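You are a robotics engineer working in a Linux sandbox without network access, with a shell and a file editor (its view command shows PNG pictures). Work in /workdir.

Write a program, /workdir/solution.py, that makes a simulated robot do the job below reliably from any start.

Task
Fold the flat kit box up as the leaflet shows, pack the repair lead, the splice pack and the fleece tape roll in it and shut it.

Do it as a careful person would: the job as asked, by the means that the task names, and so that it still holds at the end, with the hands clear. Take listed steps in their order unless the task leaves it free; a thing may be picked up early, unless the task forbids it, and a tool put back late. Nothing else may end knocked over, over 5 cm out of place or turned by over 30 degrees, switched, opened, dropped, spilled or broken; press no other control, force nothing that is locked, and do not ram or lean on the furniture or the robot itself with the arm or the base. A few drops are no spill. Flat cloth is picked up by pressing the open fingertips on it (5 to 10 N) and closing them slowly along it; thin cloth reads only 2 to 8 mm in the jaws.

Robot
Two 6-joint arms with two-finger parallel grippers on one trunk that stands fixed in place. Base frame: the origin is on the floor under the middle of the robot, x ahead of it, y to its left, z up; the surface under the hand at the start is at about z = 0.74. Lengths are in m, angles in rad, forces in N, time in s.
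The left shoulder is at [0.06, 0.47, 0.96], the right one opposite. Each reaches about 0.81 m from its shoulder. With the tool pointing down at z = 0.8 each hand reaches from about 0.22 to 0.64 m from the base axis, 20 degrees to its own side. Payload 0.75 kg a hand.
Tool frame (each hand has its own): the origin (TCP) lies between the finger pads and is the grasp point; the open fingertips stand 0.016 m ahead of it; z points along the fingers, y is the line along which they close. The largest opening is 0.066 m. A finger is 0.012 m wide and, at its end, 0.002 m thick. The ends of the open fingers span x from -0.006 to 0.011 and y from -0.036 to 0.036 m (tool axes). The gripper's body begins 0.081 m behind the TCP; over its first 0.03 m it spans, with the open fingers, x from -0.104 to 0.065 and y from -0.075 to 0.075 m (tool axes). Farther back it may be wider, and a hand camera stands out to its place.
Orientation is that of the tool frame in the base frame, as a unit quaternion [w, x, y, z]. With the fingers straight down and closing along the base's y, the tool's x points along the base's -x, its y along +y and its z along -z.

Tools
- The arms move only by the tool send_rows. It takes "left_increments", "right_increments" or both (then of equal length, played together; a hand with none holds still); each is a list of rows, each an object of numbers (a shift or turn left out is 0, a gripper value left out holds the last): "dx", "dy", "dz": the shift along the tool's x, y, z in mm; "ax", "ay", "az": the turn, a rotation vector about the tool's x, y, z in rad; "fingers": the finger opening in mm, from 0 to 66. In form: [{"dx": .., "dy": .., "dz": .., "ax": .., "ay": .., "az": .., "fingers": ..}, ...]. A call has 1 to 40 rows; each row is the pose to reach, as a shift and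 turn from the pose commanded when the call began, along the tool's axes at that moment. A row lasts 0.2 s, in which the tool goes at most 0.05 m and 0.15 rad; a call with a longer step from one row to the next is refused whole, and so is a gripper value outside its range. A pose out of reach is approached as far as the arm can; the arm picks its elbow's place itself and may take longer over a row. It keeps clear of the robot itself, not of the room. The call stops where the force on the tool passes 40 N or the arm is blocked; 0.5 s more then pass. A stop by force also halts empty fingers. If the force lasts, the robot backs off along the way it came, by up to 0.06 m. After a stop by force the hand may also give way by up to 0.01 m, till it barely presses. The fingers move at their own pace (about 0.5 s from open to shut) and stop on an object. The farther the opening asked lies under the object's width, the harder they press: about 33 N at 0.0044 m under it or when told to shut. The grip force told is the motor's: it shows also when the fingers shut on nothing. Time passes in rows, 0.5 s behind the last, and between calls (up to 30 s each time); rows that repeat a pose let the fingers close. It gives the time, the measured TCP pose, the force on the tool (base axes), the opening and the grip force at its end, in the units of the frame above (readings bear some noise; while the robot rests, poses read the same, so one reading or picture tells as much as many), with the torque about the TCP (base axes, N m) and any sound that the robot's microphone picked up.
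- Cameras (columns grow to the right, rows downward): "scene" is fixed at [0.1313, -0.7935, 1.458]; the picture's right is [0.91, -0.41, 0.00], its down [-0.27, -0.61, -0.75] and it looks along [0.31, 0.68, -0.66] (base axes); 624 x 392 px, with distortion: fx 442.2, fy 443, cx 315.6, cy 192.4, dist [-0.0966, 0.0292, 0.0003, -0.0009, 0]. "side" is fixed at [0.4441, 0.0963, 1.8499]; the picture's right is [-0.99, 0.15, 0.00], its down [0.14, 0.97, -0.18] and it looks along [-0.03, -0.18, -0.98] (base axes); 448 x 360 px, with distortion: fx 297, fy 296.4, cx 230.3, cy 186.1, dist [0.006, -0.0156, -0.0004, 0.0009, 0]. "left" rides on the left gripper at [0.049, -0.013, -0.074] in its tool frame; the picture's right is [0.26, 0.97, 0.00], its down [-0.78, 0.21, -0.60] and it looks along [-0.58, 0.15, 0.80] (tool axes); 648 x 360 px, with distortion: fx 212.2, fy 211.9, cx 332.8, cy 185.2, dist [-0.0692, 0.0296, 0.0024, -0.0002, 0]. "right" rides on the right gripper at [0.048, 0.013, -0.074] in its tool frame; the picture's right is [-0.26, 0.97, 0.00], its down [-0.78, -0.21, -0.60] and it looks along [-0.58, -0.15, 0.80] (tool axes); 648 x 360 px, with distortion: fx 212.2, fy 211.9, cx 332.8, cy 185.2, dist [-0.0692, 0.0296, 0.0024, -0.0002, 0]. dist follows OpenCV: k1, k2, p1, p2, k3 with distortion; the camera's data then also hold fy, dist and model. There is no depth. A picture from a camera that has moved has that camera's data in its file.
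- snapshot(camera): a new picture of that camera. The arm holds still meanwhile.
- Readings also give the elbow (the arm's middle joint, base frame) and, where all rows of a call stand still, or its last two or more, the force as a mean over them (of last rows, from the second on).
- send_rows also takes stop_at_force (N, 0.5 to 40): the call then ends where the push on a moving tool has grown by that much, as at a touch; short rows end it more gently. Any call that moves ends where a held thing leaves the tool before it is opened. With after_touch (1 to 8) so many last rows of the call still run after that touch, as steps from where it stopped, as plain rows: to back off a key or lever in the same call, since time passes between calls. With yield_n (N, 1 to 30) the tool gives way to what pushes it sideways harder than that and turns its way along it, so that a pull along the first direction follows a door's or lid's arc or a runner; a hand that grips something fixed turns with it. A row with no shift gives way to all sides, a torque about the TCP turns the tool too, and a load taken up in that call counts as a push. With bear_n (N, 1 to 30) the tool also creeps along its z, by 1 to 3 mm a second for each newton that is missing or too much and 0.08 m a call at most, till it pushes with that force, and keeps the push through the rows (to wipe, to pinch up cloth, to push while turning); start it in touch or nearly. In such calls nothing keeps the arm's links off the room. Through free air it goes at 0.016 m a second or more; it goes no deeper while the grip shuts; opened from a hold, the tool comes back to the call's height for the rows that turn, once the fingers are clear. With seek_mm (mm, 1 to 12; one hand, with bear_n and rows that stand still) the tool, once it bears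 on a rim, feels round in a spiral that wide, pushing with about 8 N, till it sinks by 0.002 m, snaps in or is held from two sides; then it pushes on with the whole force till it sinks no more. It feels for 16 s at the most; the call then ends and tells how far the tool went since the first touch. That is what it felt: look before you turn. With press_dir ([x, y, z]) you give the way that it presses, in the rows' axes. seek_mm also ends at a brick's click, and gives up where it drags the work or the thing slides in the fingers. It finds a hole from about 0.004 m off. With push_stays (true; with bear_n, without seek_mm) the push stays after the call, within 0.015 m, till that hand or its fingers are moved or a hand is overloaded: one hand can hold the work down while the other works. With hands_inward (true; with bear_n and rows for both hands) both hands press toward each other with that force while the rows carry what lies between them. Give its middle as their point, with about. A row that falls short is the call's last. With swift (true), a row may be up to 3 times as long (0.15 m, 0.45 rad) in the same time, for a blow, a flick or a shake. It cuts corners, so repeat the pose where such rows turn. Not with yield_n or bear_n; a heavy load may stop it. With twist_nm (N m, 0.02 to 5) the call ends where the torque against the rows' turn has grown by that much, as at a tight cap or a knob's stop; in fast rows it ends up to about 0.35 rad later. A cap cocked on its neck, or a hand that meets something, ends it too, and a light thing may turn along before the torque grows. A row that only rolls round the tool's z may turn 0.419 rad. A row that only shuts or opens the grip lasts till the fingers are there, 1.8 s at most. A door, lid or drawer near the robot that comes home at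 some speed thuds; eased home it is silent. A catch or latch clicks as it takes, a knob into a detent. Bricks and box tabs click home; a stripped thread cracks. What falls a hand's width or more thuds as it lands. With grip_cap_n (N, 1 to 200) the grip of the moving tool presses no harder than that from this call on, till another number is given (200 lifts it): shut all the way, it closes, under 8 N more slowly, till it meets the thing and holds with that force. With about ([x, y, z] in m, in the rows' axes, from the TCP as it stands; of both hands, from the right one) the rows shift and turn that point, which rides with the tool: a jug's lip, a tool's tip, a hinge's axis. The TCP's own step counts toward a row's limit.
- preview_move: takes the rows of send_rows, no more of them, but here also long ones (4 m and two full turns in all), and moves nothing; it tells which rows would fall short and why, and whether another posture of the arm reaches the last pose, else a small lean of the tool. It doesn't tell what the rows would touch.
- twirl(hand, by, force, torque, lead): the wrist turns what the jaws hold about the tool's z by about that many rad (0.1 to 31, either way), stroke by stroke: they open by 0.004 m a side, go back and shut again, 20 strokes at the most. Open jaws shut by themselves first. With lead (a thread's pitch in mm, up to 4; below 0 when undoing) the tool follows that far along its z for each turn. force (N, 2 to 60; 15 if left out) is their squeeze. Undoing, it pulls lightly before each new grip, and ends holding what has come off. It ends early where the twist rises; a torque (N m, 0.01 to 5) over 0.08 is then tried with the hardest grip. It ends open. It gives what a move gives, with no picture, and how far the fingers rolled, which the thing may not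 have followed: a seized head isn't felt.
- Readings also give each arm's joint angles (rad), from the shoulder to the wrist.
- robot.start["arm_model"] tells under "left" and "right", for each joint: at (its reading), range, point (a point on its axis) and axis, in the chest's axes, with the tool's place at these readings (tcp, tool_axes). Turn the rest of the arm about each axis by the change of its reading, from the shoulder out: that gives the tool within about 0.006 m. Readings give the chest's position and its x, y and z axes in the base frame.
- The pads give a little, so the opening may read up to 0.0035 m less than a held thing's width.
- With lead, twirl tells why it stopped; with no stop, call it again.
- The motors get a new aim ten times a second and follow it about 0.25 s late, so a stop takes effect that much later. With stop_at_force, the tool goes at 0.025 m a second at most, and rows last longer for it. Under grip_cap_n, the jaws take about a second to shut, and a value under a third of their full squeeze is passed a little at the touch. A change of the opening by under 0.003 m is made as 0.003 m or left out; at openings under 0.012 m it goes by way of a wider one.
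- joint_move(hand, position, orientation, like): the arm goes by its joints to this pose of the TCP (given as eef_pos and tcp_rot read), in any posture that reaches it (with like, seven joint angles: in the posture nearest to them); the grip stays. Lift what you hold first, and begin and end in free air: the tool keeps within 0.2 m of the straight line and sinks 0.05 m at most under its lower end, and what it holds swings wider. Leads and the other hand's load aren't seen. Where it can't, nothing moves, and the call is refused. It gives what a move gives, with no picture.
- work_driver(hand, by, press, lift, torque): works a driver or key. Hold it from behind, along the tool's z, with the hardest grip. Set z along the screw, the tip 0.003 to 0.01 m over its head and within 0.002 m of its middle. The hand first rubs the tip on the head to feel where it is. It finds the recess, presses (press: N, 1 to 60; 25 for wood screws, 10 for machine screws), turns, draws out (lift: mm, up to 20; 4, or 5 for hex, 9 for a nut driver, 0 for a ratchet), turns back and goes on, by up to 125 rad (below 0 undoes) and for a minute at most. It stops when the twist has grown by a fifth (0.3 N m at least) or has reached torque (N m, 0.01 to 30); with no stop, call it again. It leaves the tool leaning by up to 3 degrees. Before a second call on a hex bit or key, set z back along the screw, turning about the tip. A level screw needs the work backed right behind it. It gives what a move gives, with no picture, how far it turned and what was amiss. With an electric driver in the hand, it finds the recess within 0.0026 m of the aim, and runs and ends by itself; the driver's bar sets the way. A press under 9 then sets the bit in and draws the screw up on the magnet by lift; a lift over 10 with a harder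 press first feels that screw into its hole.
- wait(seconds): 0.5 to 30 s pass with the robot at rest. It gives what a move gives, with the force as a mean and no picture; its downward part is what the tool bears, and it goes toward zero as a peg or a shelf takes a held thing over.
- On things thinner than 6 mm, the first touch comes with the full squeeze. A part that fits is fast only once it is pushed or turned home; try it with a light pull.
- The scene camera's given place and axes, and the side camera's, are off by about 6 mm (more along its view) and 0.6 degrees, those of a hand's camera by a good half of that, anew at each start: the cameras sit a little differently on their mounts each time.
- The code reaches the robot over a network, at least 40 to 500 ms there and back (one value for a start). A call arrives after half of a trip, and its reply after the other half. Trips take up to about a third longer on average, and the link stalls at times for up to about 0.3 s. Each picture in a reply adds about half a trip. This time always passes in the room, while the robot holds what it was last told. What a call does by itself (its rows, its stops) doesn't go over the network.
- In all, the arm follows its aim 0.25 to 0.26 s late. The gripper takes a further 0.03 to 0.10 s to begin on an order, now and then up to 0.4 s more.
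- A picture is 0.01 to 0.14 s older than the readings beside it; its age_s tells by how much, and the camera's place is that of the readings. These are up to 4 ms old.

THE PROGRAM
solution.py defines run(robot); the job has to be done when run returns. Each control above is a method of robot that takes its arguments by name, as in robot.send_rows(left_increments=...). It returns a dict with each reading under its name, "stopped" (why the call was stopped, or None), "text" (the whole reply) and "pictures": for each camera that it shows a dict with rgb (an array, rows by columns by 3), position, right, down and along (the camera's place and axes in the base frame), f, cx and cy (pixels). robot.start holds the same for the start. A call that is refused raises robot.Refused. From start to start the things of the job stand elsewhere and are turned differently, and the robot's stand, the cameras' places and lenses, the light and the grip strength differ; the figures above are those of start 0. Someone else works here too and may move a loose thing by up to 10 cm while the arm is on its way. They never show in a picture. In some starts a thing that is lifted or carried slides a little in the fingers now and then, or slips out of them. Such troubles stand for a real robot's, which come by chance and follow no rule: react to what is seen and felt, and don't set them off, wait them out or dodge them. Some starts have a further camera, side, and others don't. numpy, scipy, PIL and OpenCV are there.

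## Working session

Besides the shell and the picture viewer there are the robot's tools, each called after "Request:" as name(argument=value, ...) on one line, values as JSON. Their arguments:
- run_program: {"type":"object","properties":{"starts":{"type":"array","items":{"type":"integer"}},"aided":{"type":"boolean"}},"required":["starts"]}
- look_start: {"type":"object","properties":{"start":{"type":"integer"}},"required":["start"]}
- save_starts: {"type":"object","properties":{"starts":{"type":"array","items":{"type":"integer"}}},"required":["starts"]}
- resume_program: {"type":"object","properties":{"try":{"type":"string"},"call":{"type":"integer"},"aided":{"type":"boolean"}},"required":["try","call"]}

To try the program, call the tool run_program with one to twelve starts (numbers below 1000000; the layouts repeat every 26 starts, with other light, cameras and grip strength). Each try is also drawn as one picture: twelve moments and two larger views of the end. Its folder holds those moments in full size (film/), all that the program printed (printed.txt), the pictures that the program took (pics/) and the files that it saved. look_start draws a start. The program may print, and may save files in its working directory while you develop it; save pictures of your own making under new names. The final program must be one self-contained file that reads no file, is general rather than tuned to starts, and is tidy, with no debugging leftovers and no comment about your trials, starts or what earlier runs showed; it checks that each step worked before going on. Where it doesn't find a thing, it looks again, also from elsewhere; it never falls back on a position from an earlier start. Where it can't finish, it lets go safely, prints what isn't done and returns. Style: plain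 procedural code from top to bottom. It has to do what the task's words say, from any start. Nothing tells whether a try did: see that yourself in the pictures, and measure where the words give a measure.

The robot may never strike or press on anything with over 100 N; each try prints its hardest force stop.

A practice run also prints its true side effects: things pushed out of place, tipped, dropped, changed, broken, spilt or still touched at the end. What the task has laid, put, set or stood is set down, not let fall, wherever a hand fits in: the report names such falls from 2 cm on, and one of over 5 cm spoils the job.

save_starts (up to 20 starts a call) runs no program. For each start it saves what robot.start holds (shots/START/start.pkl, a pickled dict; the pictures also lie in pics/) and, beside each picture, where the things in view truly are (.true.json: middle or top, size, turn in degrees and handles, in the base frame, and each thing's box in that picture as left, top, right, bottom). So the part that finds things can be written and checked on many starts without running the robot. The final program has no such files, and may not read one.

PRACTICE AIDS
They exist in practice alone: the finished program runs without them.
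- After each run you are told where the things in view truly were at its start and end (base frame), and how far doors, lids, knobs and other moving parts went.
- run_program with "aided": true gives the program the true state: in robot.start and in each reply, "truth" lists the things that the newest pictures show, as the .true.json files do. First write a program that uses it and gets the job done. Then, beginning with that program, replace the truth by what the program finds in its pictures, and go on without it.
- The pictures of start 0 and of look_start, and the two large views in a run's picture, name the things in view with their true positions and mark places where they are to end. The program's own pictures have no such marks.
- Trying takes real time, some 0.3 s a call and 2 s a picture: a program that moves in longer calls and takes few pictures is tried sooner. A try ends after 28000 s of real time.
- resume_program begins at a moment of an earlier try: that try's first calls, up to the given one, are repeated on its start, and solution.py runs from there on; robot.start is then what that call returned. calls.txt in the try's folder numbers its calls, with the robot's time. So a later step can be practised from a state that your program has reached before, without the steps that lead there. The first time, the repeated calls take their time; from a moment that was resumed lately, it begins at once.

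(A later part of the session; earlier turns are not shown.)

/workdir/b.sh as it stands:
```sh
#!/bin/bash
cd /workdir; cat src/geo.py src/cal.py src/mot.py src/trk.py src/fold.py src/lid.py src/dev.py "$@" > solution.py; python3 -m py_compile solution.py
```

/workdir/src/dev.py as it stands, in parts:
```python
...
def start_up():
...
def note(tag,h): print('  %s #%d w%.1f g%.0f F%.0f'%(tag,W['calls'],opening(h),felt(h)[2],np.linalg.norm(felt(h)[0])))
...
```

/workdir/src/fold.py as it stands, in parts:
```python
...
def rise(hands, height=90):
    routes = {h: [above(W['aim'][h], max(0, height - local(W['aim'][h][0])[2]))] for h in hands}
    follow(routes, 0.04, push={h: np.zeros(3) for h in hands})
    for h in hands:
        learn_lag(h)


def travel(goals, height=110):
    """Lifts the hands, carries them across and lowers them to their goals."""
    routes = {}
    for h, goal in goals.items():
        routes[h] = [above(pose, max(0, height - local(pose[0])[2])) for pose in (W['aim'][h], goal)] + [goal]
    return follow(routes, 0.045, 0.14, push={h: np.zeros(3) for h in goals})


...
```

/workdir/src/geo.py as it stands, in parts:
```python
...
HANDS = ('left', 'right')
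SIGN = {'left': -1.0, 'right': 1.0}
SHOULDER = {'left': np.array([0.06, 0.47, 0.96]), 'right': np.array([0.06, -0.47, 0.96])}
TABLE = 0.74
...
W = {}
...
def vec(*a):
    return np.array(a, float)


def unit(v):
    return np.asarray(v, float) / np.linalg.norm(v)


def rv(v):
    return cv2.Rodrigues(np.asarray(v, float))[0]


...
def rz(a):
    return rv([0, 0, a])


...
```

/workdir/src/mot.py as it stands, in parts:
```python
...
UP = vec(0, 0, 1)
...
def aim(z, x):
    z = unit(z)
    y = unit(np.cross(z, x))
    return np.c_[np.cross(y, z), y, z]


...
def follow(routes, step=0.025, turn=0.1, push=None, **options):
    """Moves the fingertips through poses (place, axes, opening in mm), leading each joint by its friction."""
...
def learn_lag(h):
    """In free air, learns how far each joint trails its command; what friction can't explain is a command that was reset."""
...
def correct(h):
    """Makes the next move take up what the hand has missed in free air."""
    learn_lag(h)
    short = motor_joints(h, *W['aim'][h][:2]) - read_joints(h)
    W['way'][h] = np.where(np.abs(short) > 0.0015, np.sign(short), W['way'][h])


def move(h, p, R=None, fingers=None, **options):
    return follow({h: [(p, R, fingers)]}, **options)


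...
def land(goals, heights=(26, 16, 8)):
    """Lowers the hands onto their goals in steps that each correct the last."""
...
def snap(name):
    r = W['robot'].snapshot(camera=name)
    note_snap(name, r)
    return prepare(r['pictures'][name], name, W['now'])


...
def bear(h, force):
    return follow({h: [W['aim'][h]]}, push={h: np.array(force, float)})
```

View /workdir/runs/051_start0/film.png

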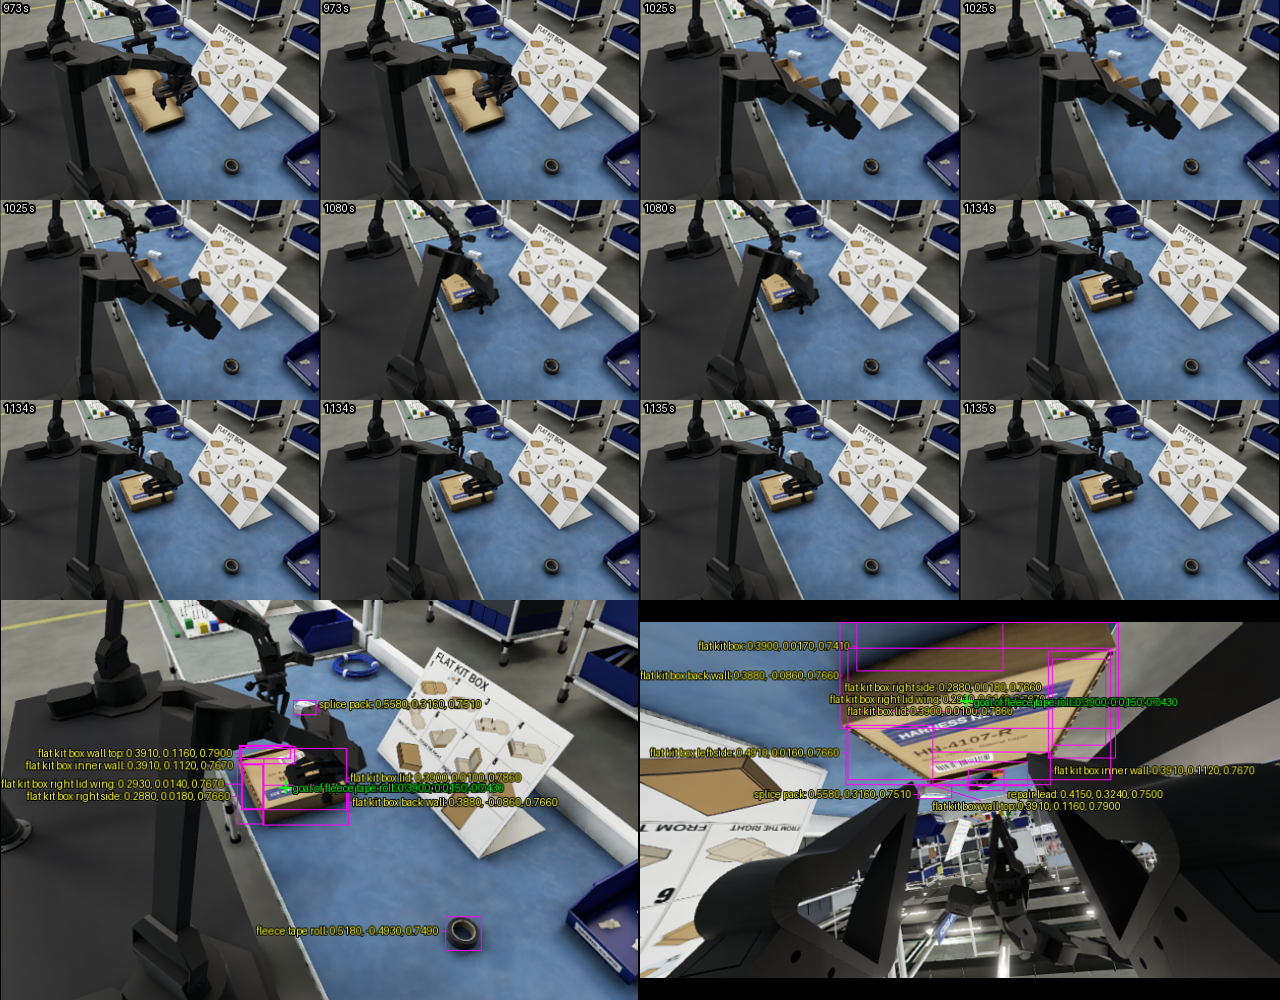

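```bash
cd /workdir
cp src/lid.py src/lid_v1.py; cat an_lay.py; python3 - <<'EOF'
import json,glob
for s in range(26):
    T={}
    for f in glob.glob('/workdir/shots/%d/pics/*.true.json'%s):
        d=json.load(open(f)); d=d if isinstance(d,list) else d.get('things',d)
        for t in d: T[t['name']]=t
    if s==0: print([n for n in T if 'flat kit' not in n]); print(T['repair lead']); print(T['fleece tape roll']); print(T['splice pack'])
    print(s,*['%s(%d,%d,%d)'%(k[0],*[round(x*1e3) for x in T[k]['centre'][:2]],T[k]['yaw']) if k in T else k[0]+'?' for k in ('flat kit box','repair lead','splice pack','fleece tape roll')], 'side' if glob.glob('/workdir/shots/%d/pics/*side.png'%s) else '')
EOF
```

```text
import json,glob,pickle,cv2,numpy as np
for f in ('geo','cal'): exec(open('src/%s.py'%f).read())
ims=[]
for s in range(26):
    S=pickle.load(open('shots/%d/start.pkl'%s,'rb'))
    T={}
    for f in glob.glob('shots/%d/pics/*.true.json'%s):
        t=json.load(open(f)); t=t if isinstance(t,list) else t['things']
        T.update({x['name']:x for x in t})
    X,Y=np.meshgrid(np.arange(0.85,0.15,-0.004),np.arange(0.7,-0.7,-0.004),indexing='ij')
    G=np.stack([X,Y,0*X+TABLE],-1)
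    n='side' if 'side' in S['pictures'] else 'scene'
    pic=prepare(S['pictures'][n],n,S); c,R=pic['told']; q=(G-c)@R; uv=project(pic,q)
    im=np.ascontiguousarray(sample(pic['rgb'],uv)[...,::-1]*in_view(pic,q,uv)[...,None]).astype(np.uint8)
    px=lambda p:np.round(np.c_[(0.7-p[:,1])/0.004,(0.85-p[:,0])/0.004]).astype(np.int32)
    b=T['flat kit box']; yaw=np.pi if abs(b['yaw'])>90 else 0
    cv2.polylines(im,[px(OUTLINE@rz(yaw)[:2,:2].T+[0.41,0])],True,(0,0,255),1)
    for k,t in T.items():
        if 'flat kit' not in k:
            a,bb=t['size'][:2]; P=np.array([[a,bb],[a,-bb],[-a,-bb],[-a,bb]])/2@rz(np.radians(t['yaw']))[:2,:2].T+t['centre'][:2]
            cv2.polylines(im,[px(P)],True,(0,255,255),1)
    cv2.putText(im,str(s),(4,16),0,0.6,(0,255,0),2); ims.append(im)
while len(ims)%4: ims.append(ims[0]*0)
cv2.imwrite('v/a.jpg',np.vstack([np.hstack(ims[i:i+4]) for i in range(0,len(ims),4)]))
['repair lead', 'splice pack', 'fleece tape roll']
{'name': 'repair lead', 'centre': [0.415, 0.324, 0.75], 'size': [0.142, 0.038, 0.02], 'yaw': -129.0, 'tilt': 0, 'foot_top_z': [0.74, 0.76], 'box': [409, 79, 461, 160]}
{'name': 'fleece tape roll', 'centre': [0.518, -0.493, 0.749], 'size': [0.055, 0.055, 0.019], 'yaw': 78.0, 'tilt': 0, 'foot_top_z': [0.74, 0.759]}
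{'name': 'splice pack', 'centre': [0.558, 0.316, 0.751], 'size': [0.08, 0.046, 0.022], 'yaw': 127.0, 'tilt': 0, 'foot_top_z': [0.74, 0.762], 'box': [369, 174, 411, 209]}
0 f(423,-54,-179) r(415,324,-129) s(558,316,127) f(518,-493,78) side
1 f(447,64,170) r(434,308,-168) s(662,283,-5) f(374,-411,-35) side
2 f(433,74,149) r(427,407,-69) s(662,346,88) f(498,-409,-33) side
3 f(447,177,166) r(337,400,61) s(569,456,167) f(436,-308,92) side
4 f(429,88,178) r(377,385,107) s(652,447,-143) f(464,-412,-22) side
5 f(379,47,-177) r(352,390,31) s(516,372,28) f(380,-417,105) side
6 f(422,-7,178) r(487,392,-32) s(550,283,5) f(373,-490,-101) side
7 f(461,111,-171) r(391,460,71) s(501,474,141) f(514,-356,143) side
8 f(457,-111,36) r(344,404,124) s(474,462,-110) f(457,-417,39) side
9 f(404,144,-176) r(404,470,87) s(727,320,-109) f(558,-323,-8) side
10 f(495,-48,5) r(441,443,-164) s(644,406,166) f(535,-428,-154) side
11 f(445,111,161) r(361,432,-170) s(651,460,76) f(471,-293,35) side
12 f(403,143,159) r(589,449,13) s(329,453,126) f(473,-420,28) side
13 f(489,14,175) r(644,325,-1) s(448,341,167) f(561,-529,-141) side
14 f(488,23,166) r(338,304,79) s(618,282,-45) f(571,-482,54) side
15 f(471,46,-178) r(360,432,-108) s(634,454,158) f(329,-409,-38) side
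16 f(412,199,169) r(400,540,107) s(598,429,-45) f(446,-381,82) side
17 f(504,216,174) r(731,407,-68) s(610,496,124) f(628,-367,-52) side
18 f(461,86,154) r(386,356,-122) s(614,340,-151) f(453,-506,57) side
19 f(415,74,149) r(460,403,179) s(579,333,-19) f(375,-357,-12) side
20 f(457,-30,15) r(386,474,90) s(588,538,83) f(549,-311,19) side
21 f(445,118,176) r(413,462,59) s(585,389,142) f(688,-223,-24) side
22 f(431,30,-169) r(462,407,-80) s(329,299,135) f(341,-488,-92) side
23 f(362,101,165) r(249,460,-85) s(478,419,-88) f(629,-327,-174) side
24 f(432,109,180) r(423,432,95) s(274,353,102) f(488,-409,3) side
25 f(432,194,160) r(559,466,134) s(351,483,76) f(512,-281,-92) side
```

```bash
cd /workdir; python3 an_lay.py; python3 -c "
import cv2; a=cv2.imread('v/a.jpg'); print(a.shape)"
```

```text
(1225, 1400, 3)
```

View /workdir/v/a.jpg

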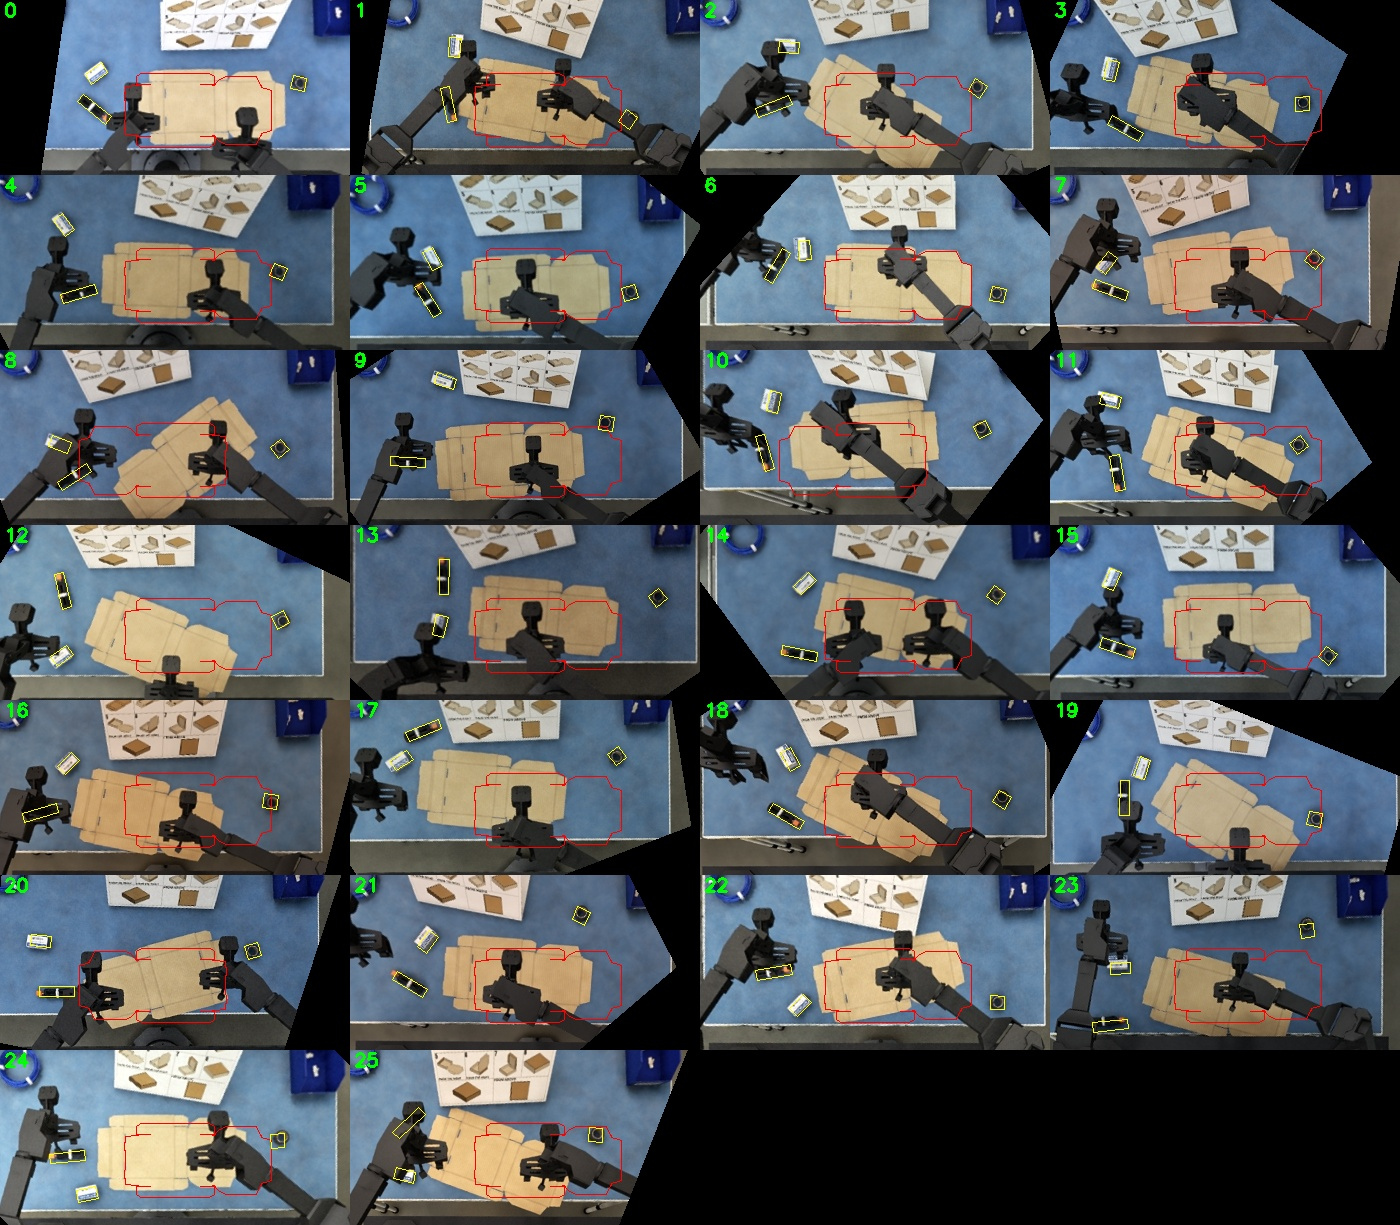

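```bash
cd /workdir; cat src/e17.py src/e18.py | head -50; python3 - <<'EOF'
import json,glob,cv2,numpy as np
out={}
for s in range(26):
    for cam in ('left','right','scene'):
        f='/workdir/shots/%d/pics/000_%s'%(s,cam)
        d=json.load(open(f+'.true.json')); d=d if isinstance(d,list) else d['things']
        for t in d:
            if 'flat kit' not in t['name'] and 'box' in t:
                l,tp,r,b=t['box']; out.setdefault(t['name'],[]).append(((r-l)*(b-tp),f,t['box']))
rows=[]
for n,v in out.items():
    v.sort(reverse=True); ims=[]
    for a,f,(l,tp,r,b) in v[:6]:
        im=cv2.imread(f+'.png'); c=((l+r)/2,(tp+b)/2); s=int(max(r-l,b-tp)*1.3)+6
        ims.append(cv2.resize(cv2.getRectSubPix(im,(s,s),c),(240,240),interpolation=cv2.INTER_CUBIC))
    rows.append(np.hstack(ims))
cv2.imwrite('/workdir/v/a.jpg',np.vstack(rows))
EOF
```

```text
def trial(h,N,lam,beta,b,top=40):
    out=way(1,0,0); R=rv(np.cross(UP,out)*np.radians(beta))@tool(0,lam,-90); c=5*abs(R[2,0])
    pose=lambda x,z: by_finger(at(101.5+x,b,z+c),R,out,66)
    travel({h:pose(58,30)},30); land({h:pose(58,0)},(16,8))
    follow({h:[pose(49.4,0)]},step=0.004,push={h:-UP*3})
    f=lambda: local(tip(h)[0]+tip(h)[1][:,1]*np.sign(tip(h)[1][:,1]@out)*opening(h)/2e3)
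    z0=f()[2]; s='N%d l%d b%d x%.1f z%.1f:'%(N,lam,beta,f()[0],z0-c)
    zs=[0]*6
    for lo,hi in ((0,12),(12,24)):
        W['push'][h]=W['push'][h]
        route=[pose(49.4-(48.4-np.sqrt(48.4**2-min(z*0.6,40)**2)),z) for z in [lo]*6+list(np.linspace(lo,hi,12))]
        follow({h:route},push={h:UP*0},bear_n=N,press_dir=[float(x) for x in W['cmd'][h][1].T@-out])
        print(W['now']['text'].split('\n')[0][:300], [k for k in W['now'] if not k.startswith(('left','right','chest'))])
        peek(other(h)); t=W['truth'][tname('far side')]['now']
        s+=' %.1f/%.1f(%.0f)'%(f()[2]-z0,48.4*np.sin(np.radians(t)),f()[0])
        if t>10: break
    print(s)
    follow({h:[pose(62,12),pose(62,40)]},push={h:np.zeros(3)})
    print(((read_joints(h)-ik(h,*W['cmd'][h]))*1e3).round(), W['way'][h], (W['lag'][h]*1e3).round().tolist())
    W['cmd'][h]=fk(h,read_joints(h)-np.where(W['way'][h]>0,W['lag'][h][1],W['lag'][h][0]))
def main():
    F,L=resume('033_start0',62)
    for a in [(5,30,6,-50),(8,30,6,-50),(5,14,6,-70)]:
        trial(F,*a)
        travel({F:lookout(F,170)}); look([F],{'far side':(0,60)})
def trial(h,N,lam,beta,b,upto=8):
    out=way(1,0,0); R=rv(np.cross(UP,out)*np.radians(beta))@tool(0,lam,-90); c=5*abs(R[2,0])
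    pose=lambda x,z: by_finger(at(101.5+x,b,z+c),R,out,66)
    travel({h:pose(58,30)},30); land({h:pose(58,0)},(16,8))
    follow({h:[pose(48.4,0)]},step=0.004,push={h:-UP*3})
    bear(h,-UP*3-out*N)
    f=lambda: local(tip(h)[0]+tip(h)[1][:,1]*np.sign(tip(h)[1][:,1]@out)*opening(h)/2e3)
    z0=f()[2]; s='N%d l%d b%d x%.1f z%.1f:'%(N,lam,beta,f()[0],z0-c)
    for k in range(1,20):
        z=min(2*k,upto+4); got=max(f()[2]-z0,0)
        follow({h:[pose(np.sqrt(48.4**2-got**2),z)]},push={h:-out*N+UP*min(k*1.0,12)})
        if k%2==0 or f()[2]-z0>upto:
            peek(other(h)); t=W['truth'][tname('far side')]['now']
            s+=' %.1f/%.1f(%.0f)'%(f()[2]-z0,48.4*np.sin(np.radians(t)),f()[0])
        if f()[2]-z0>upto: break
    print(s)
    follow({h:[pose(60,upto),pose(60,30)]},push={h:np.zeros(3)})
def main():
    F,L=resume('033_start0',62)
    for a in [(8,28,6,-50),(5,28,6,-50),(8,14,6,-70),(5,14,6,-70),(8,28,0,-50),(8,28,6,-50,22)]:
        trial(F,*a)
        travel({F:lookout(F,170)}); look([F],{'far side':(0,60)})
```

View /workdir/v/a.jpg

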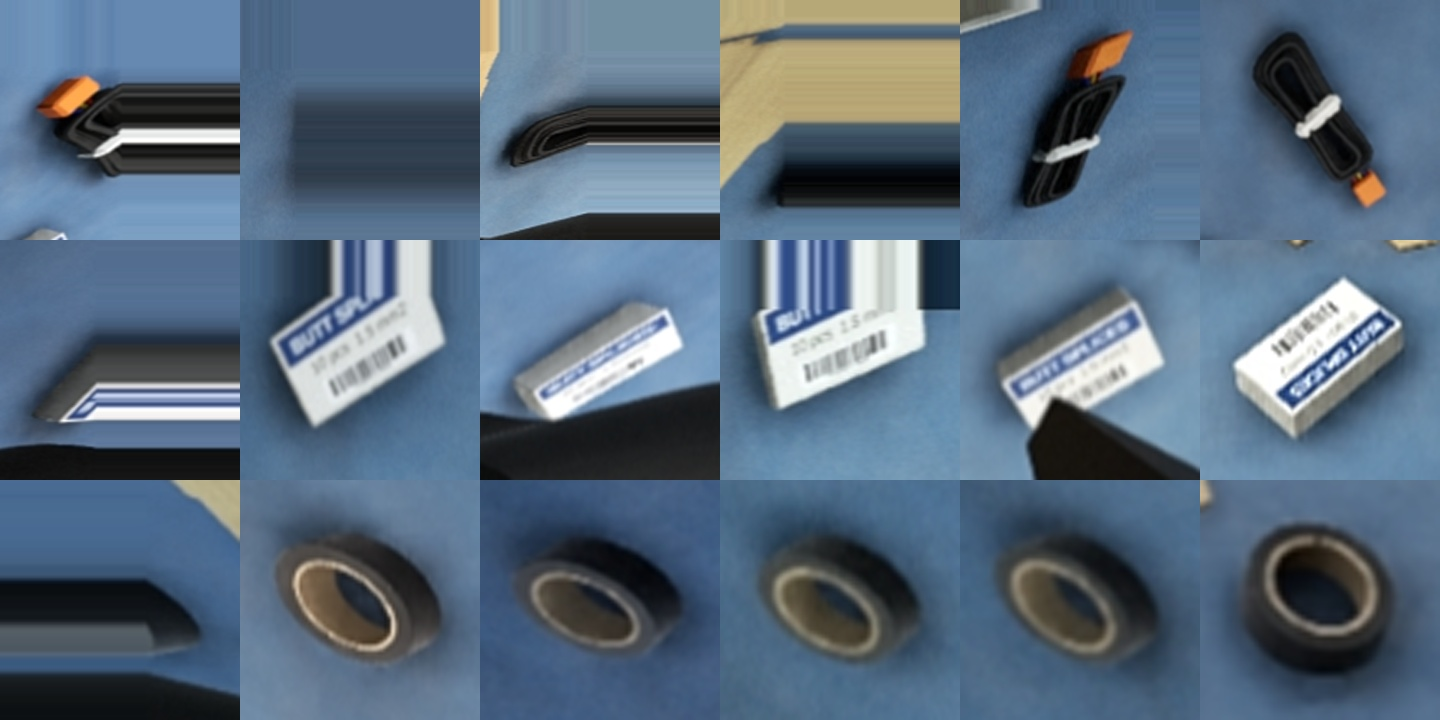

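```bash
cd /workdir; grep -n "right_side\|fold_ear" src/e1[0-6].py | head; cat > src/e29.py <<'EOF'
def downward(heading, lean=0, toward=(1, 0, 0)):
    """Tool axes that point down with the camera at this heading, leaning by degrees toward a direction."""
    return rv(np.cross(toward, UP) * np.radians(lean)) @ aim(-UP, rz(heading)[:, 0])
def main():
    F,L=start_up()
    for y in (0.33,0.47,0.61):
        follow({h:[(vec(0.44,-SIGN[h]*(y-0.05),1.02),downward(-SIGN[h]*np.pi/2),66)] for h in HANDS},0.045,0.14)
        for h in HANDS: learn_lag(h); W['tag']='survey'; snap(h)
    for name in ('repair lead','splice pack','fleece tape roll'):
        t=W['truth'].get(name)
        if not t: print('no',name); continue
        p=vec(*t['centre'][:2],TABLE); h=HANDS[int(p[1]<0)]
        out=unit((p-SHOULDER[h])*[1,1,0]); d=np.linalg.norm((p-SHOULDER[h])[:2]); home=np.arctan2(-out[1],-out[0])
        if d>0.62:
            R=downward(home,38,out); top=p+UP*0.025; w=44 if 'tape' in name else 24
            travel({h:(top+UP*0.05-out*0.03,R,w)},120); land({h:(top,R,w)},(20,8)); bear(h,-UP*8)
            follow({h:[(top-out*(d-0.53),R,w)]},step=0.012); note('drag',h); rise([h],120)
            snap(h); t=W['truth'][name]; p1=vec(*t['centre'][:2],TABLE); print(name,'dragged',(p1-p)*1e3,'of',-out*(d-0.53)*1e3,t['yaw'],t['tilt']); p=p1
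        heading=home if 'tape' in name else home+(np.radians(t['yaw'])-home+np.pi/2)%np.pi-np.pi/2
        R=downward(heading,10*(d>0.57 and d<=0.62),out)
        for z in (0.11,0.05):
            travel({h:(p+UP*z+R[:,0]*0.015*(z>0.1),R,66)},120*(z>0.1)); correct(h); W['tag']=name; snap(h)
        land({h:(p+UP*0.005,R,66)},(28,14))
        follow({h:[(p+UP*0.005,R,0)]*5},grip_cap_n=20); note(name,h)
        move(h,p+UP*0.05); note('up',h); snap(h); print('   ',W['truth'][name]['centre'],W['truth'][name]['tilt'])
        move(h,p+UP*0.005,step=0.012); follow({h:[(p+UP*0.005,R,66)]*2}); rise([h],120)
EOF
./b.sh src/e29.py
```

```text
src/e11.py:9:    fold_ear(F,-1)
src/e11.py:10:    fold_ear(F,1)
src/e12.py:6:    fold_ear(F,-1)
src/e12.py:7:    fold_ear(F,1)
src/e13.py:6:    fold_ear(L,-1)
src/e13.py:7:    fold_ear(L,1)
src/e13.py:8:    right_side(L,1); right_side(L,-1)
src/e15.py:7:    fold_ear(F,-1); fold_ear(F,1)
```

Request:
run_program(starts=[9,17,21,8], aided=true)

```text
start 9: the program ran to its end; ended at 80 s after 71 calls; force stops 0; side effects: none; picture: runs/052_start9/film.png
truly, at the start (base frame, m): flat kit box middle [0.404, 0.144, 0.741], turned -176.0 degrees; repair lead middle [0.404, 0.47, 0.75], turned 87.0 degrees; flat kit box inside top [0.404, 0.142, 0.743], turned -176.0 degrees; splice pack middle [0.727, 0.32, 0.751], turned -109.0 degrees; fleece tape roll middle [0.558, -0.323, 0.749], turned -8.0 degrees; flat kit box inner wall middle [0.391, 0.324, 0.741], turned to 0.0 degrees (shut 90.0, open 0.0); flat kit box wall top middle [0.393, 0.297, 0.741], turned to -0.0 degrees (shut 90.0, open 0.0); flat kit box front wall middle [0.395, 0.269, 0.741], turned to -0.0 degrees (shut 90.0, open 0.0); flat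 kit box right back ear middle [0.288, 0.01, 0.741], turned to 0.0 degrees (shut 90.0, open 0.0); flat kit box right lid wing middle [0.306, -0.113, 0.741], turned to 0.0 degrees (shut 90.0, open 0.0); flat kit box left front ear middle [0.52, 0.28, 0.741], turned to -0.0 degrees (shut 90.0, open 0.0); flat kit box back wall middle [0.413, 0.018, 0.741], turned to -0.0 degrees (shut 90.0, open 0.0); flat kit box lid middle [0.421, -0.102, 0.741], turned to 0.0 degrees (shut 90.0, open 0.0); flat kit box right front ear middle [0.27, 0.262, 0.741], turned to -0.0 degrees (shut 90.0, open 0.0); flat kit box right side middle [0.278, 0.135, 0.741], turned to 0.0 degrees (shut 90.0, open 0.0); flat kit box lid flap middle [0.429, -0.217, 0.741], turned to 0.0 degrees (shut 90.0, open 0.0)
truly, at the end (base frame, m): flat kit box middle [0.404, 0.144, 0.741], turned -176.0 degrees; repair lead middle [0.402, 0.47, 0.75], turned 87.0 degrees; flat kit box inside top [0.404, 0.142, 0.743], turned -176.0 degrees; splice pack middle [0.572, 0.351, 0.751], turned -109.0 degrees; fleece tape roll middle [0.557, -0.318, 0.749], turned -7.0 degrees; flat kit box left front ear middle [0.52, 0.28, 0.741], turned to -0.0 degrees (shut 90.0, open 0.0); flat kit box lid flap middle [0.429, -0.217, 0.741], turned to 0.0 degrees (shut 90.0, open 0.0); flat kit box inner wall middle [0.391, 0.324, 0.741], turned to 0.0 degrees (shut 90.0, open 0.0); flat kit box wall top middle [0.393, 0.297, 0.741], turned to -0.0 degrees (shut 90.0, open 0.0); flat kit box front wall middle [0.395, 0.269, 0.741], turned to -0.0 degrees (shut 90.0, open 0.0); flat kit box left side middle [0.529, 0.153, 0.741], turned to 0.0 degrees (shut 90.0, open 0.0); flat kit box left lid wing middle [0.537, -0.097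, 0.741], turned to 0.0 degrees (shut 90.0, open 0.0); flat kit box lid middle [0.421, -0.102, 0.741], turned to 0.0 degrees (shut 90.0, open 0.0); harness clip middle [0.779, -0.496, 0.752], turned -20.0 degrees; parts bin middle [0.8, -0.52, 0.79], turned -88.0 degrees; flat kit box right front ear middle [0.27, 0.262, 0.741], turned to -0.0 degrees (shut 90.0, open 0.0)
truly, parts that move: flat kit box inner wall turns from 90 (shut) to 0 (open) degrees: 0 at the start, 0 to 0 on the way, 0 at the end; flat kit box wall top turns from 90 (shut) to 0 (open) degrees: -0 at the start, -0 to -0 on the way, -0 at the end; flat kit box front wall turns from 90 (shut) to 0 (open) degrees: -0 at the start, -0 to -0 on the way, -0 at the end; flat kit box right back ear turns from 90 (shut) to 0 (open) degrees: 0 at the start, 0 to 0 on the way, 0 at the end; flat kit box right lid wing turns from 90 (shut) to 0 (open) degrees: 0 at the start, 0 to 0 on the way, 0 at the end; flat kit box left front ear turns from 90 (shut) to 0 (open) degrees: -0 at the start, -0 to -0 on the way, -0 at the end; flat kit box back wall turns from 90 (shut) to 0 (open) degrees: -0 at the start, -0 to -0 on the way, -0 at the end; flat kit box lid turns from 90 (shut) to 0 (open) degrees: 0 at the start, 0 to 0 on the way, 0 at the end
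box [ 405.71  146.18 3217.04]
  repair lead #32 w37.2 g22 F8
  up #33 w37.2 g22 F11
    [0.405, 0.47, 0.797] 0
  drag #43 w24.3 g0 F15
  resync [  0.   0.   0.  36.   0. -38.] #44 w24.3 g0 F9
splice pack dragged [-157.   33.    0.] of [-149.91   33.71    0.  ] -109.0 0
  splice pack #53 w44.5 g22 F8
  up #54 w44.5 g22 F9
    [0.569, 0.352, 0.789] 1
  fleece tape roll #66 w54.3 g22 F14
  up #67 w54.3 g22 F8
    [0.558, -0.319, 0.792] 0

start 17: the program ran to its end; ended at 91 s after 71 calls; force stops 0; side effects: none; picture: runs/052_start17/film.png
truly, at the start (base frame, m): flat kit box middle [0.504, 0.216, 0.741], turned 174.0 degrees; repair lead middle [0.731, 0.407, 0.75], turned -68.0 degrees; flat kit box inside top [0.504, 0.215, 0.743], turned 174.0 degrees; splice pack middle [0.61, 0.496, 0.751], turned 124.0 degrees; fleece tape roll middle [0.628, -0.367, 0.749], turned -52.0 degrees; flat kit box right front ear middle [0.392, 0.355, 0.741], turned to -0.0 degrees (shut 90.0, open 0.0); flat kit box right side middle [0.379, 0.228, 0.741], turned to 0.0 degrees (shut 90.0, open 0.0); flat kit box front wall middle [0.517, 0.341, 0.741], turned to -0.0 degrees (shut 90.0, open 0.0); flat kit box wall top middle [0.519, 0.369, 0.741], turned to -0.0 degrees (shut 90.0, open 0.0); flat kit box right lid wing middle [0.365, -0.021, 0.741], turned to 0.0 degrees (shut 90.0, open 0.0); flat kit box inner wall middle [0.522, 0.395, 0.741], turned to 0.0 degrees (shut 90.0, open 0.0); flat kit box right back ear middle [0.367, 0.104, 0.741], turned to 0.0 degrees (shut 90.0, open 0.0); flat kit box lid middle [0.481, -0.029, 0.741], turned to 0.0 degrees (shut 90.0, open 0.0); flat kit box lid flap middle [0.469, -0.144, 0.741], turned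 to 0.0 degrees (shut 90.0, open 0.0); flat kit box back wall middle [0.492, 0.091, 0.741], turned to -0.0 degrees (shut 90.0, open 0.0); flat kit box left front ear middle [0.642, 0.331, 0.741], turned to -0.0 degrees (shut 90.0, open 0.0)
truly, at the end (base frame, m): flat kit box middle [0.456, 0.201, 0.742], turned -177.0 degrees; repair lead middle [0.568, 0.425, 0.752], turned -65.0 degrees; flat kit box inside top [0.457, 0.199, 0.743], turned -177.0 degrees; splice pack middle [0.576, 0.54, 0.751], turned 106.0 degrees; fleece tape roll middle [0.629, -0.368, 0.749], turned -52.0 degrees; flat kit box left front ear middle [0.575, 0.335, 0.741], turned to -0.0 degrees (shut 90.0, open 0.0); flat kit box inner wall middle [0.447, 0.381, 0.742], turned to -0.0 degrees (shut 90.0, open 0.0); harness clip middle [0.829, -0.446, 0.752], turned -20.0 degrees; flat kit box wall top middle [0.448, 0.354, 0.742], turned to -0.0 degrees (shut 90.0, open 0.0); flat kit box front wall middle [0.45, 0.326, 0.742], turned to -0.0 degrees (shut 90.0, open 0.0); parts bin middle [0.85, -0.47, 0.79], turned -88.0 degrees; harness clip middle [0.851, -0.498, 0.752], turned 10.0 degrees; flat kit box lid flap middle [0.476, -0.161, 0.741], turned to 0.0 degrees (shut 90.0, open 0.0); harness clip middle [0.91, -0.468, 0.752], turned -82.0 degrees; flat kit box left side middle [0.582, 0.208, 0.742], turned to -0.0 degrees (shut 90.0, open 0.0); wire coil middle [0.87, 0.67, 0.753], turned -25.0 degrees
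truly, parts that move: flat kit box right front ear turns from 90 (shut) to 0 (open) degrees: -0 at the start, -0 to 0.1 on the way, 0.1 at the end; flat kit box right side turns from 90 (shut) to 0 (open) degrees: 0 at the start, 0 to 0 on the way, -0 at the end; flat kit box front wall turns from 90 (shut) to 0 (open) degrees: -0 at the start, -0 to -0 on the way, -0 at the end; flat kit box wall top turns from 90 (shut) to 0 (open) degrees: -0 at the start, -0 to -0 on the way, -0 at the end; flat kit box right lid wing turns from 90 (shut) to 0 (open) degrees: 0 at the start, 0 to 0 on the way, 0 at the end; flat kit box inner wall turns from 90 (shut) to 0 (open) degrees: 0 at the start, 0 to 0 on the way, -0 at the end; flat kit box right back ear turns from 90 (shut) to 0 (open) degrees: 0 at the start, 0 to 0 on the way, 0 at the end; flat kit box lid turns from 90 (shut) to 0 (open) degrees: 0 at the start, 0 to 0 on the way, 0 at the end
box [ 503.64  221.19 3054.94]
  drag #30 w23.9 g0 F12
repair lead dragged [-158.   16.    0.] of [-143.32   13.46    0.  ] -66.0 0
  repair lead #40 w37.6 g18 F5
  up #41 w37.6 g18 F9
    [0.57, 0.425, 0.786] 1
  splice pack #53 w44.5 g18 F9
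  up #54 w44.5 g18 F8
    [0.573, 0.539, 0.794] 1
  fleece tape roll #66 w54.2 g19 F5
  up #67 w54.2 g19 F8
    [0.627, -0.368, 0.79] 0
  resync [  0.   5. -16.   0.   0.   0.] #71 w65.9 g0 F6

start 21: the program ran to its end; ended at 97 s after 71 calls; force stops 0; side effects: kit tape is still touched; picture: runs/052_start21/film.png
truly, at the start (base frame, m): flat kit box middle [0.445, 0.118, 0.741], turned 176.0 degrees; repair lead middle [0.413, 0.462, 0.75], turned 59.0 degrees; flat kit box inside top [0.445, 0.116, 0.743], turned 176.0 degrees; splice pack middle [0.585, 0.389, 0.751], turned 142.0 degrees; fleece tape roll middle [0.688, -0.223, 0.749], turned -24.0 degrees; flat kit box right back ear middle [0.312, 0.001, 0.741], turned to 0.0 degrees (shut 90.0, open 0.0); flat kit box inner wall middle [0.457, 0.297, 0.741], turned to 0.0 degrees (shut 90.0, open 0.0); flat kit box right lid wing middle [0.314, -0.124, 0.741], turned to 0.0 degrees (shut 90.0, open 0.0); flat kit box wall top middle [0.455, 0.27, 0.741], turned to -0.0 degrees (shut 90.0, open 0.0); flat kit box right side middle [0.32, 0.126, 0.741], turned to 0.0 degrees (shut 90.0, open 0.0); flat kit box back wall middle [0.437, -0.008, 0.741], turned to -0.0 degrees (shut 90.0, open 0.0); flat kit box front wall middle [0.454, 0.243, 0.741], turned to -0.0 degrees (shut 90.0, open 0.0); flat kit box right front ear middle [0.329, 0.253, 0.741], turned to -0.0 degrees (shut 90.0, open 0.0); flat kit box lid middle [0.429, -0.128, 0.741], turned to 0.0 degrees (shut 90.0, open 0.0); flat kit box left front ear middle [0.579, 0.237, 0.741], turned to -0.0 degrees (shut 90.0, open 0.0); flat kit box lid flap middle [0.422, -0.244, 0.741], turned to 0.0 degrees (shut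 90.0, open 0.0)
truly, at the end (base frame, m): flat kit box middle [0.445, 0.118, 0.741], turned 176.0 degrees; repair lead middle [0.405, 0.467, 0.75], turned 60.0 degrees; flat kit box inside top [0.445, 0.116, 0.743], turned 176.0 degrees; splice pack middle [0.584, 0.387, 0.751], turned 144.0 degrees; fleece tape roll middle [0.562, -0.276, 0.863], turned -50.0 degrees; flat kit box left lid wing middle [0.545, -0.139, 0.741], turned to 0.0 degrees (shut 90.0, open 0.0); flat kit box lid flap middle [0.422, -0.244, 0.741], turned to 0.0 degrees (shut 90.0, open 0.0); flat kit box inner wall middle [0.457, 0.297, 0.741], turned to 0.0 degrees (shut 90.0, open 0.0); flat kit box left front ear middle [0.579, 0.237, 0.741], turned to -0.0 degrees (shut 90.0, open 0.0); flat kit box wall top middle [0.455, 0.27, 0.741], turned to -0.0 degrees (shut 90.0, open 0.0); flat kit box front wall middle [0.454, 0.243, 0.741], turned to -0.0 degrees (shut 90.0, open 0.0); flat kit box lid middle [0.429, -0.128, 0.741], turned to 0.0 degrees (shut 90.0, open 0.0); kit box leaflet middle [0.793, 0.204, 0.873], turned -100.0 degrees; flat kit box left back ear middle [0.562, -0.016, 0.741], turned to 0.0 degrees (shut 90.0, open 0.0); harness clip middle [0.779, -0.446, 0.752], turned -20.0 degrees; flat kit box left side middle [0.571, 0.109, 0.741], turned to 0.0 degrees (shut 90.0, open 0.0)
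truly, parts that move: flat kit box right back ear turns from 90 (shut) to 0 (open) degrees: 0 at the start, 0 to 0 on the way, 0 at the end; flat kit box inner wall turns from 90 (shut) to 0 (open) degrees: 0 at the start, 0 to 0 on the way, 0 at the end; flat kit box right lid wing turns from 90 (shut) to 0 (open) degrees: 0 at the start, 0 to 0 on the way, 0 at the end; flat kit box wall top turns from 90 (shut) to 0 (open) degrees: -0 at the start, -0 to -0 on the way, -0 at the end; flat kit box right side turns from 90 (shut) to 0 (open) degrees: 0 at the start, 0 to 0 on the way, 0 at the end; flat kit box back wall turns from 90 (shut) to 0 (open) degrees: -0 at the start, -0 to -0 on the way, -0 at the end; flat kit box front wall turns from 90 (shut) to 0 (open) degrees: -0 at the start, -0 to -0 on the way, -0 at the end; flat kit box right front ear turns from 90 (shut) to 0 (open) degrees: -0 at the start, -0 to -0 on the way, -0 at the end
box [ 451.4   114.04 3067.47]
  repair lead #32 w37.4 g19 F7
  up #33 w37.4 g18 F10
    [0.405, 0.467, 0.795] 1
  splice pack #45 w44.4 g18 F5
  up #46 w44.6 g18 F8
    [0.578, 0.388, 0.789] 2
  drag #56 w43.2 g0 F12
fleece tape roll dragged [-125.  -59.    0.] of [-134.78  -53.01    0.  ] -48.0 0
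  fleece tape roll #66 w0.0 g3 F24
  up #67 w0.0 g0 F7
    [0.57, -0.284, 0.749] 0

start 8: the program ran to its end; ended at 71 s after 63 calls; force stops 0; side effects: none; picture: runs/052_start8/film.png
truly, at the start (base frame, m): flat kit box middle [0.457, -0.111, 0.741], turned 36.0 degrees; repair lead middle [0.344, 0.404, 0.75], turned 124.0 degrees; flat kit box inside top [0.456, -0.11, 0.743], turned 36.0 degrees; splice pack middle [0.474, 0.462, 0.751], turned -110.0 degrees; fleece tape roll middle [0.457, -0.417, 0.749], turned 39.0 degrees; flat kit box left back ear middle [0.282, -0.084, 0.741], turned to 0.0 degrees (shut 90.0, open 0.0); flat kit box left side middle [0.356, -0.186, 0.741], turned to 0.0 degrees (shut 90.0, open 0.0); flat kit box back wall middle [0.382, -0.01, 0.741], turned to -0.0 degrees (shut 90.0, open 0.0); flat kit box right lid wing middle [0.403, 0.159, 0.741], turned to 0.0 degrees (shut 90.0, open 0.0); flat kit box lid flap middle [0.243, 0.181, 0.741], turned to 0.0 degrees (shut 90.0, open 0.0); flat kit box lid middle [0.311, 0.087, 0.741], turned to -0.0 degrees (shut 90.0, open 0.0); flat kit box left lid wing middle [0.216, 0.021, 0.741], turned to 0.0 degrees (shut 90.0, open 0.0); flat kit box left front ear middle [0.431, -0.288, 0.741], turned to 0.0 degrees (shut 90.0, open 0.0); flat kit box front wall middle [0.531, -0.213, 0.741], turned to -0.0 degrees (shut 90.0, open 0.0); flat kit box right back ear middle [0.484, 0.064, 0.741], turned to 0.0 degrees (shut 90.0, open 0.0); flat kit box right side middle [0.558, -0.037, 0.741], turned to 0.0 degrees (shut 90.0, open 0.0)
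truly, at the end (base frame, m): flat kit box middle [0.457, -0.111, 0.741], turned 36.0 degrees; repair lead middle [0.341, 0.404, 0.75], turned 124.0 degrees; flat kit box inside top [0.456, -0.11, 0.743], turned 36.0 degrees; splice pack middle [0.472, 0.461, 0.751], turned -110.0 degrees; fleece tape roll middle [0.508, -0.447, 0.749], turned 37.0 degrees; flat kit box left front ear middle [0.431, -0.288, 0.741], turned to 0.0 degrees (shut 90.0, open 0.0); flat kit box inner wall middle [0.563, -0.256, 0.741], turned to 0.0 degrees (shut 90.0, open 0.0); flat kit box wall top middle [0.547, -0.235, 0.741], turned to -0.0 degrees (shut 90.0, open 0.0); flat kit box front wall middle [0.531, -0.213, 0.741], turned to -0.0 degrees (shut 90.0, open 0.0); flat kit box left side middle [0.356, -0.186, 0.741], turned to 0.0 degrees (shut 90.0, open 0.0); flat kit box right lid wing middle [0.403, 0.159, 0.741], turned to 0.0 degrees (shut 90.0, open 0.0); harness clip middle [0.779, -0.496, 0.752], turned -20.0 degrees; flat kit box right front ear middle [0.633, -0.14, 0.741], turned to -0.0 degrees (shut 90.0, open 0.0); parts bin middle [0.8, -0.52, 0.79], turned -88.0 degrees; harness clip middle [0.801, -0.548, 0.752], turned 10.0 degrees; flat kit box lid flap middle [0.243, 0.181, 0.741], turned to 0.0 degrees (shut 90.0, open 0.0)
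truly, parts that move: flat kit box left back ear turns from 90 (shut) to 0 (open) degrees: 0 at the start, 0 to 0 on the way, 0 at the end; flat kit box left side turns from 90 (shut) to 0 (open) degrees: 0 at the start, 0 to 0 on the way, 0 at the end; flat kit box back wall turns from 90 (shut) to 0 (open) degrees: -0 at the start, -0 to -0 on the way, -0 at the end; flat kit box right lid wing turns from 90 (shut) to 0 (open) degrees: 0 at the start, 0 to 0 on the way, 0 at the end; flat kit box lid flap turns from 90 (shut) to 0 (open) degrees: 0 at the start, 0 to 0 on the way, 0 at the end; flat kit box lid turns from 90 (shut) to 0 (open) degrees: -0 at the start, -0 to -0 on the way, -0 at the end; flat kit box left lid wing turns from 90 (shut) to 0 (open) degrees: 0 at the start, 0 to 0 on the way, 0 at the end; flat kit box left front ear turns from 90 (shut) to 0 (open) degrees: 0 at the start, 0 to 0 on the way, 0 at the end
box [ 461.67 -110.81  636.01]
  repair lead #32 w37.4 g18 F8
  up #33 w37.4 g18 F11
    [0.344, 0.403, 0.799] 0
  splice pack #45 w44.5 g18 F14
  up #46 w44.5 g18 F9
    [0.471, 0.462, 0.795] 1
  fleece tape roll #58 w0.0 g6 F5
  up #59 w0.0 g5 F9
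    [0.508, -0.447, 0.749] 0
```

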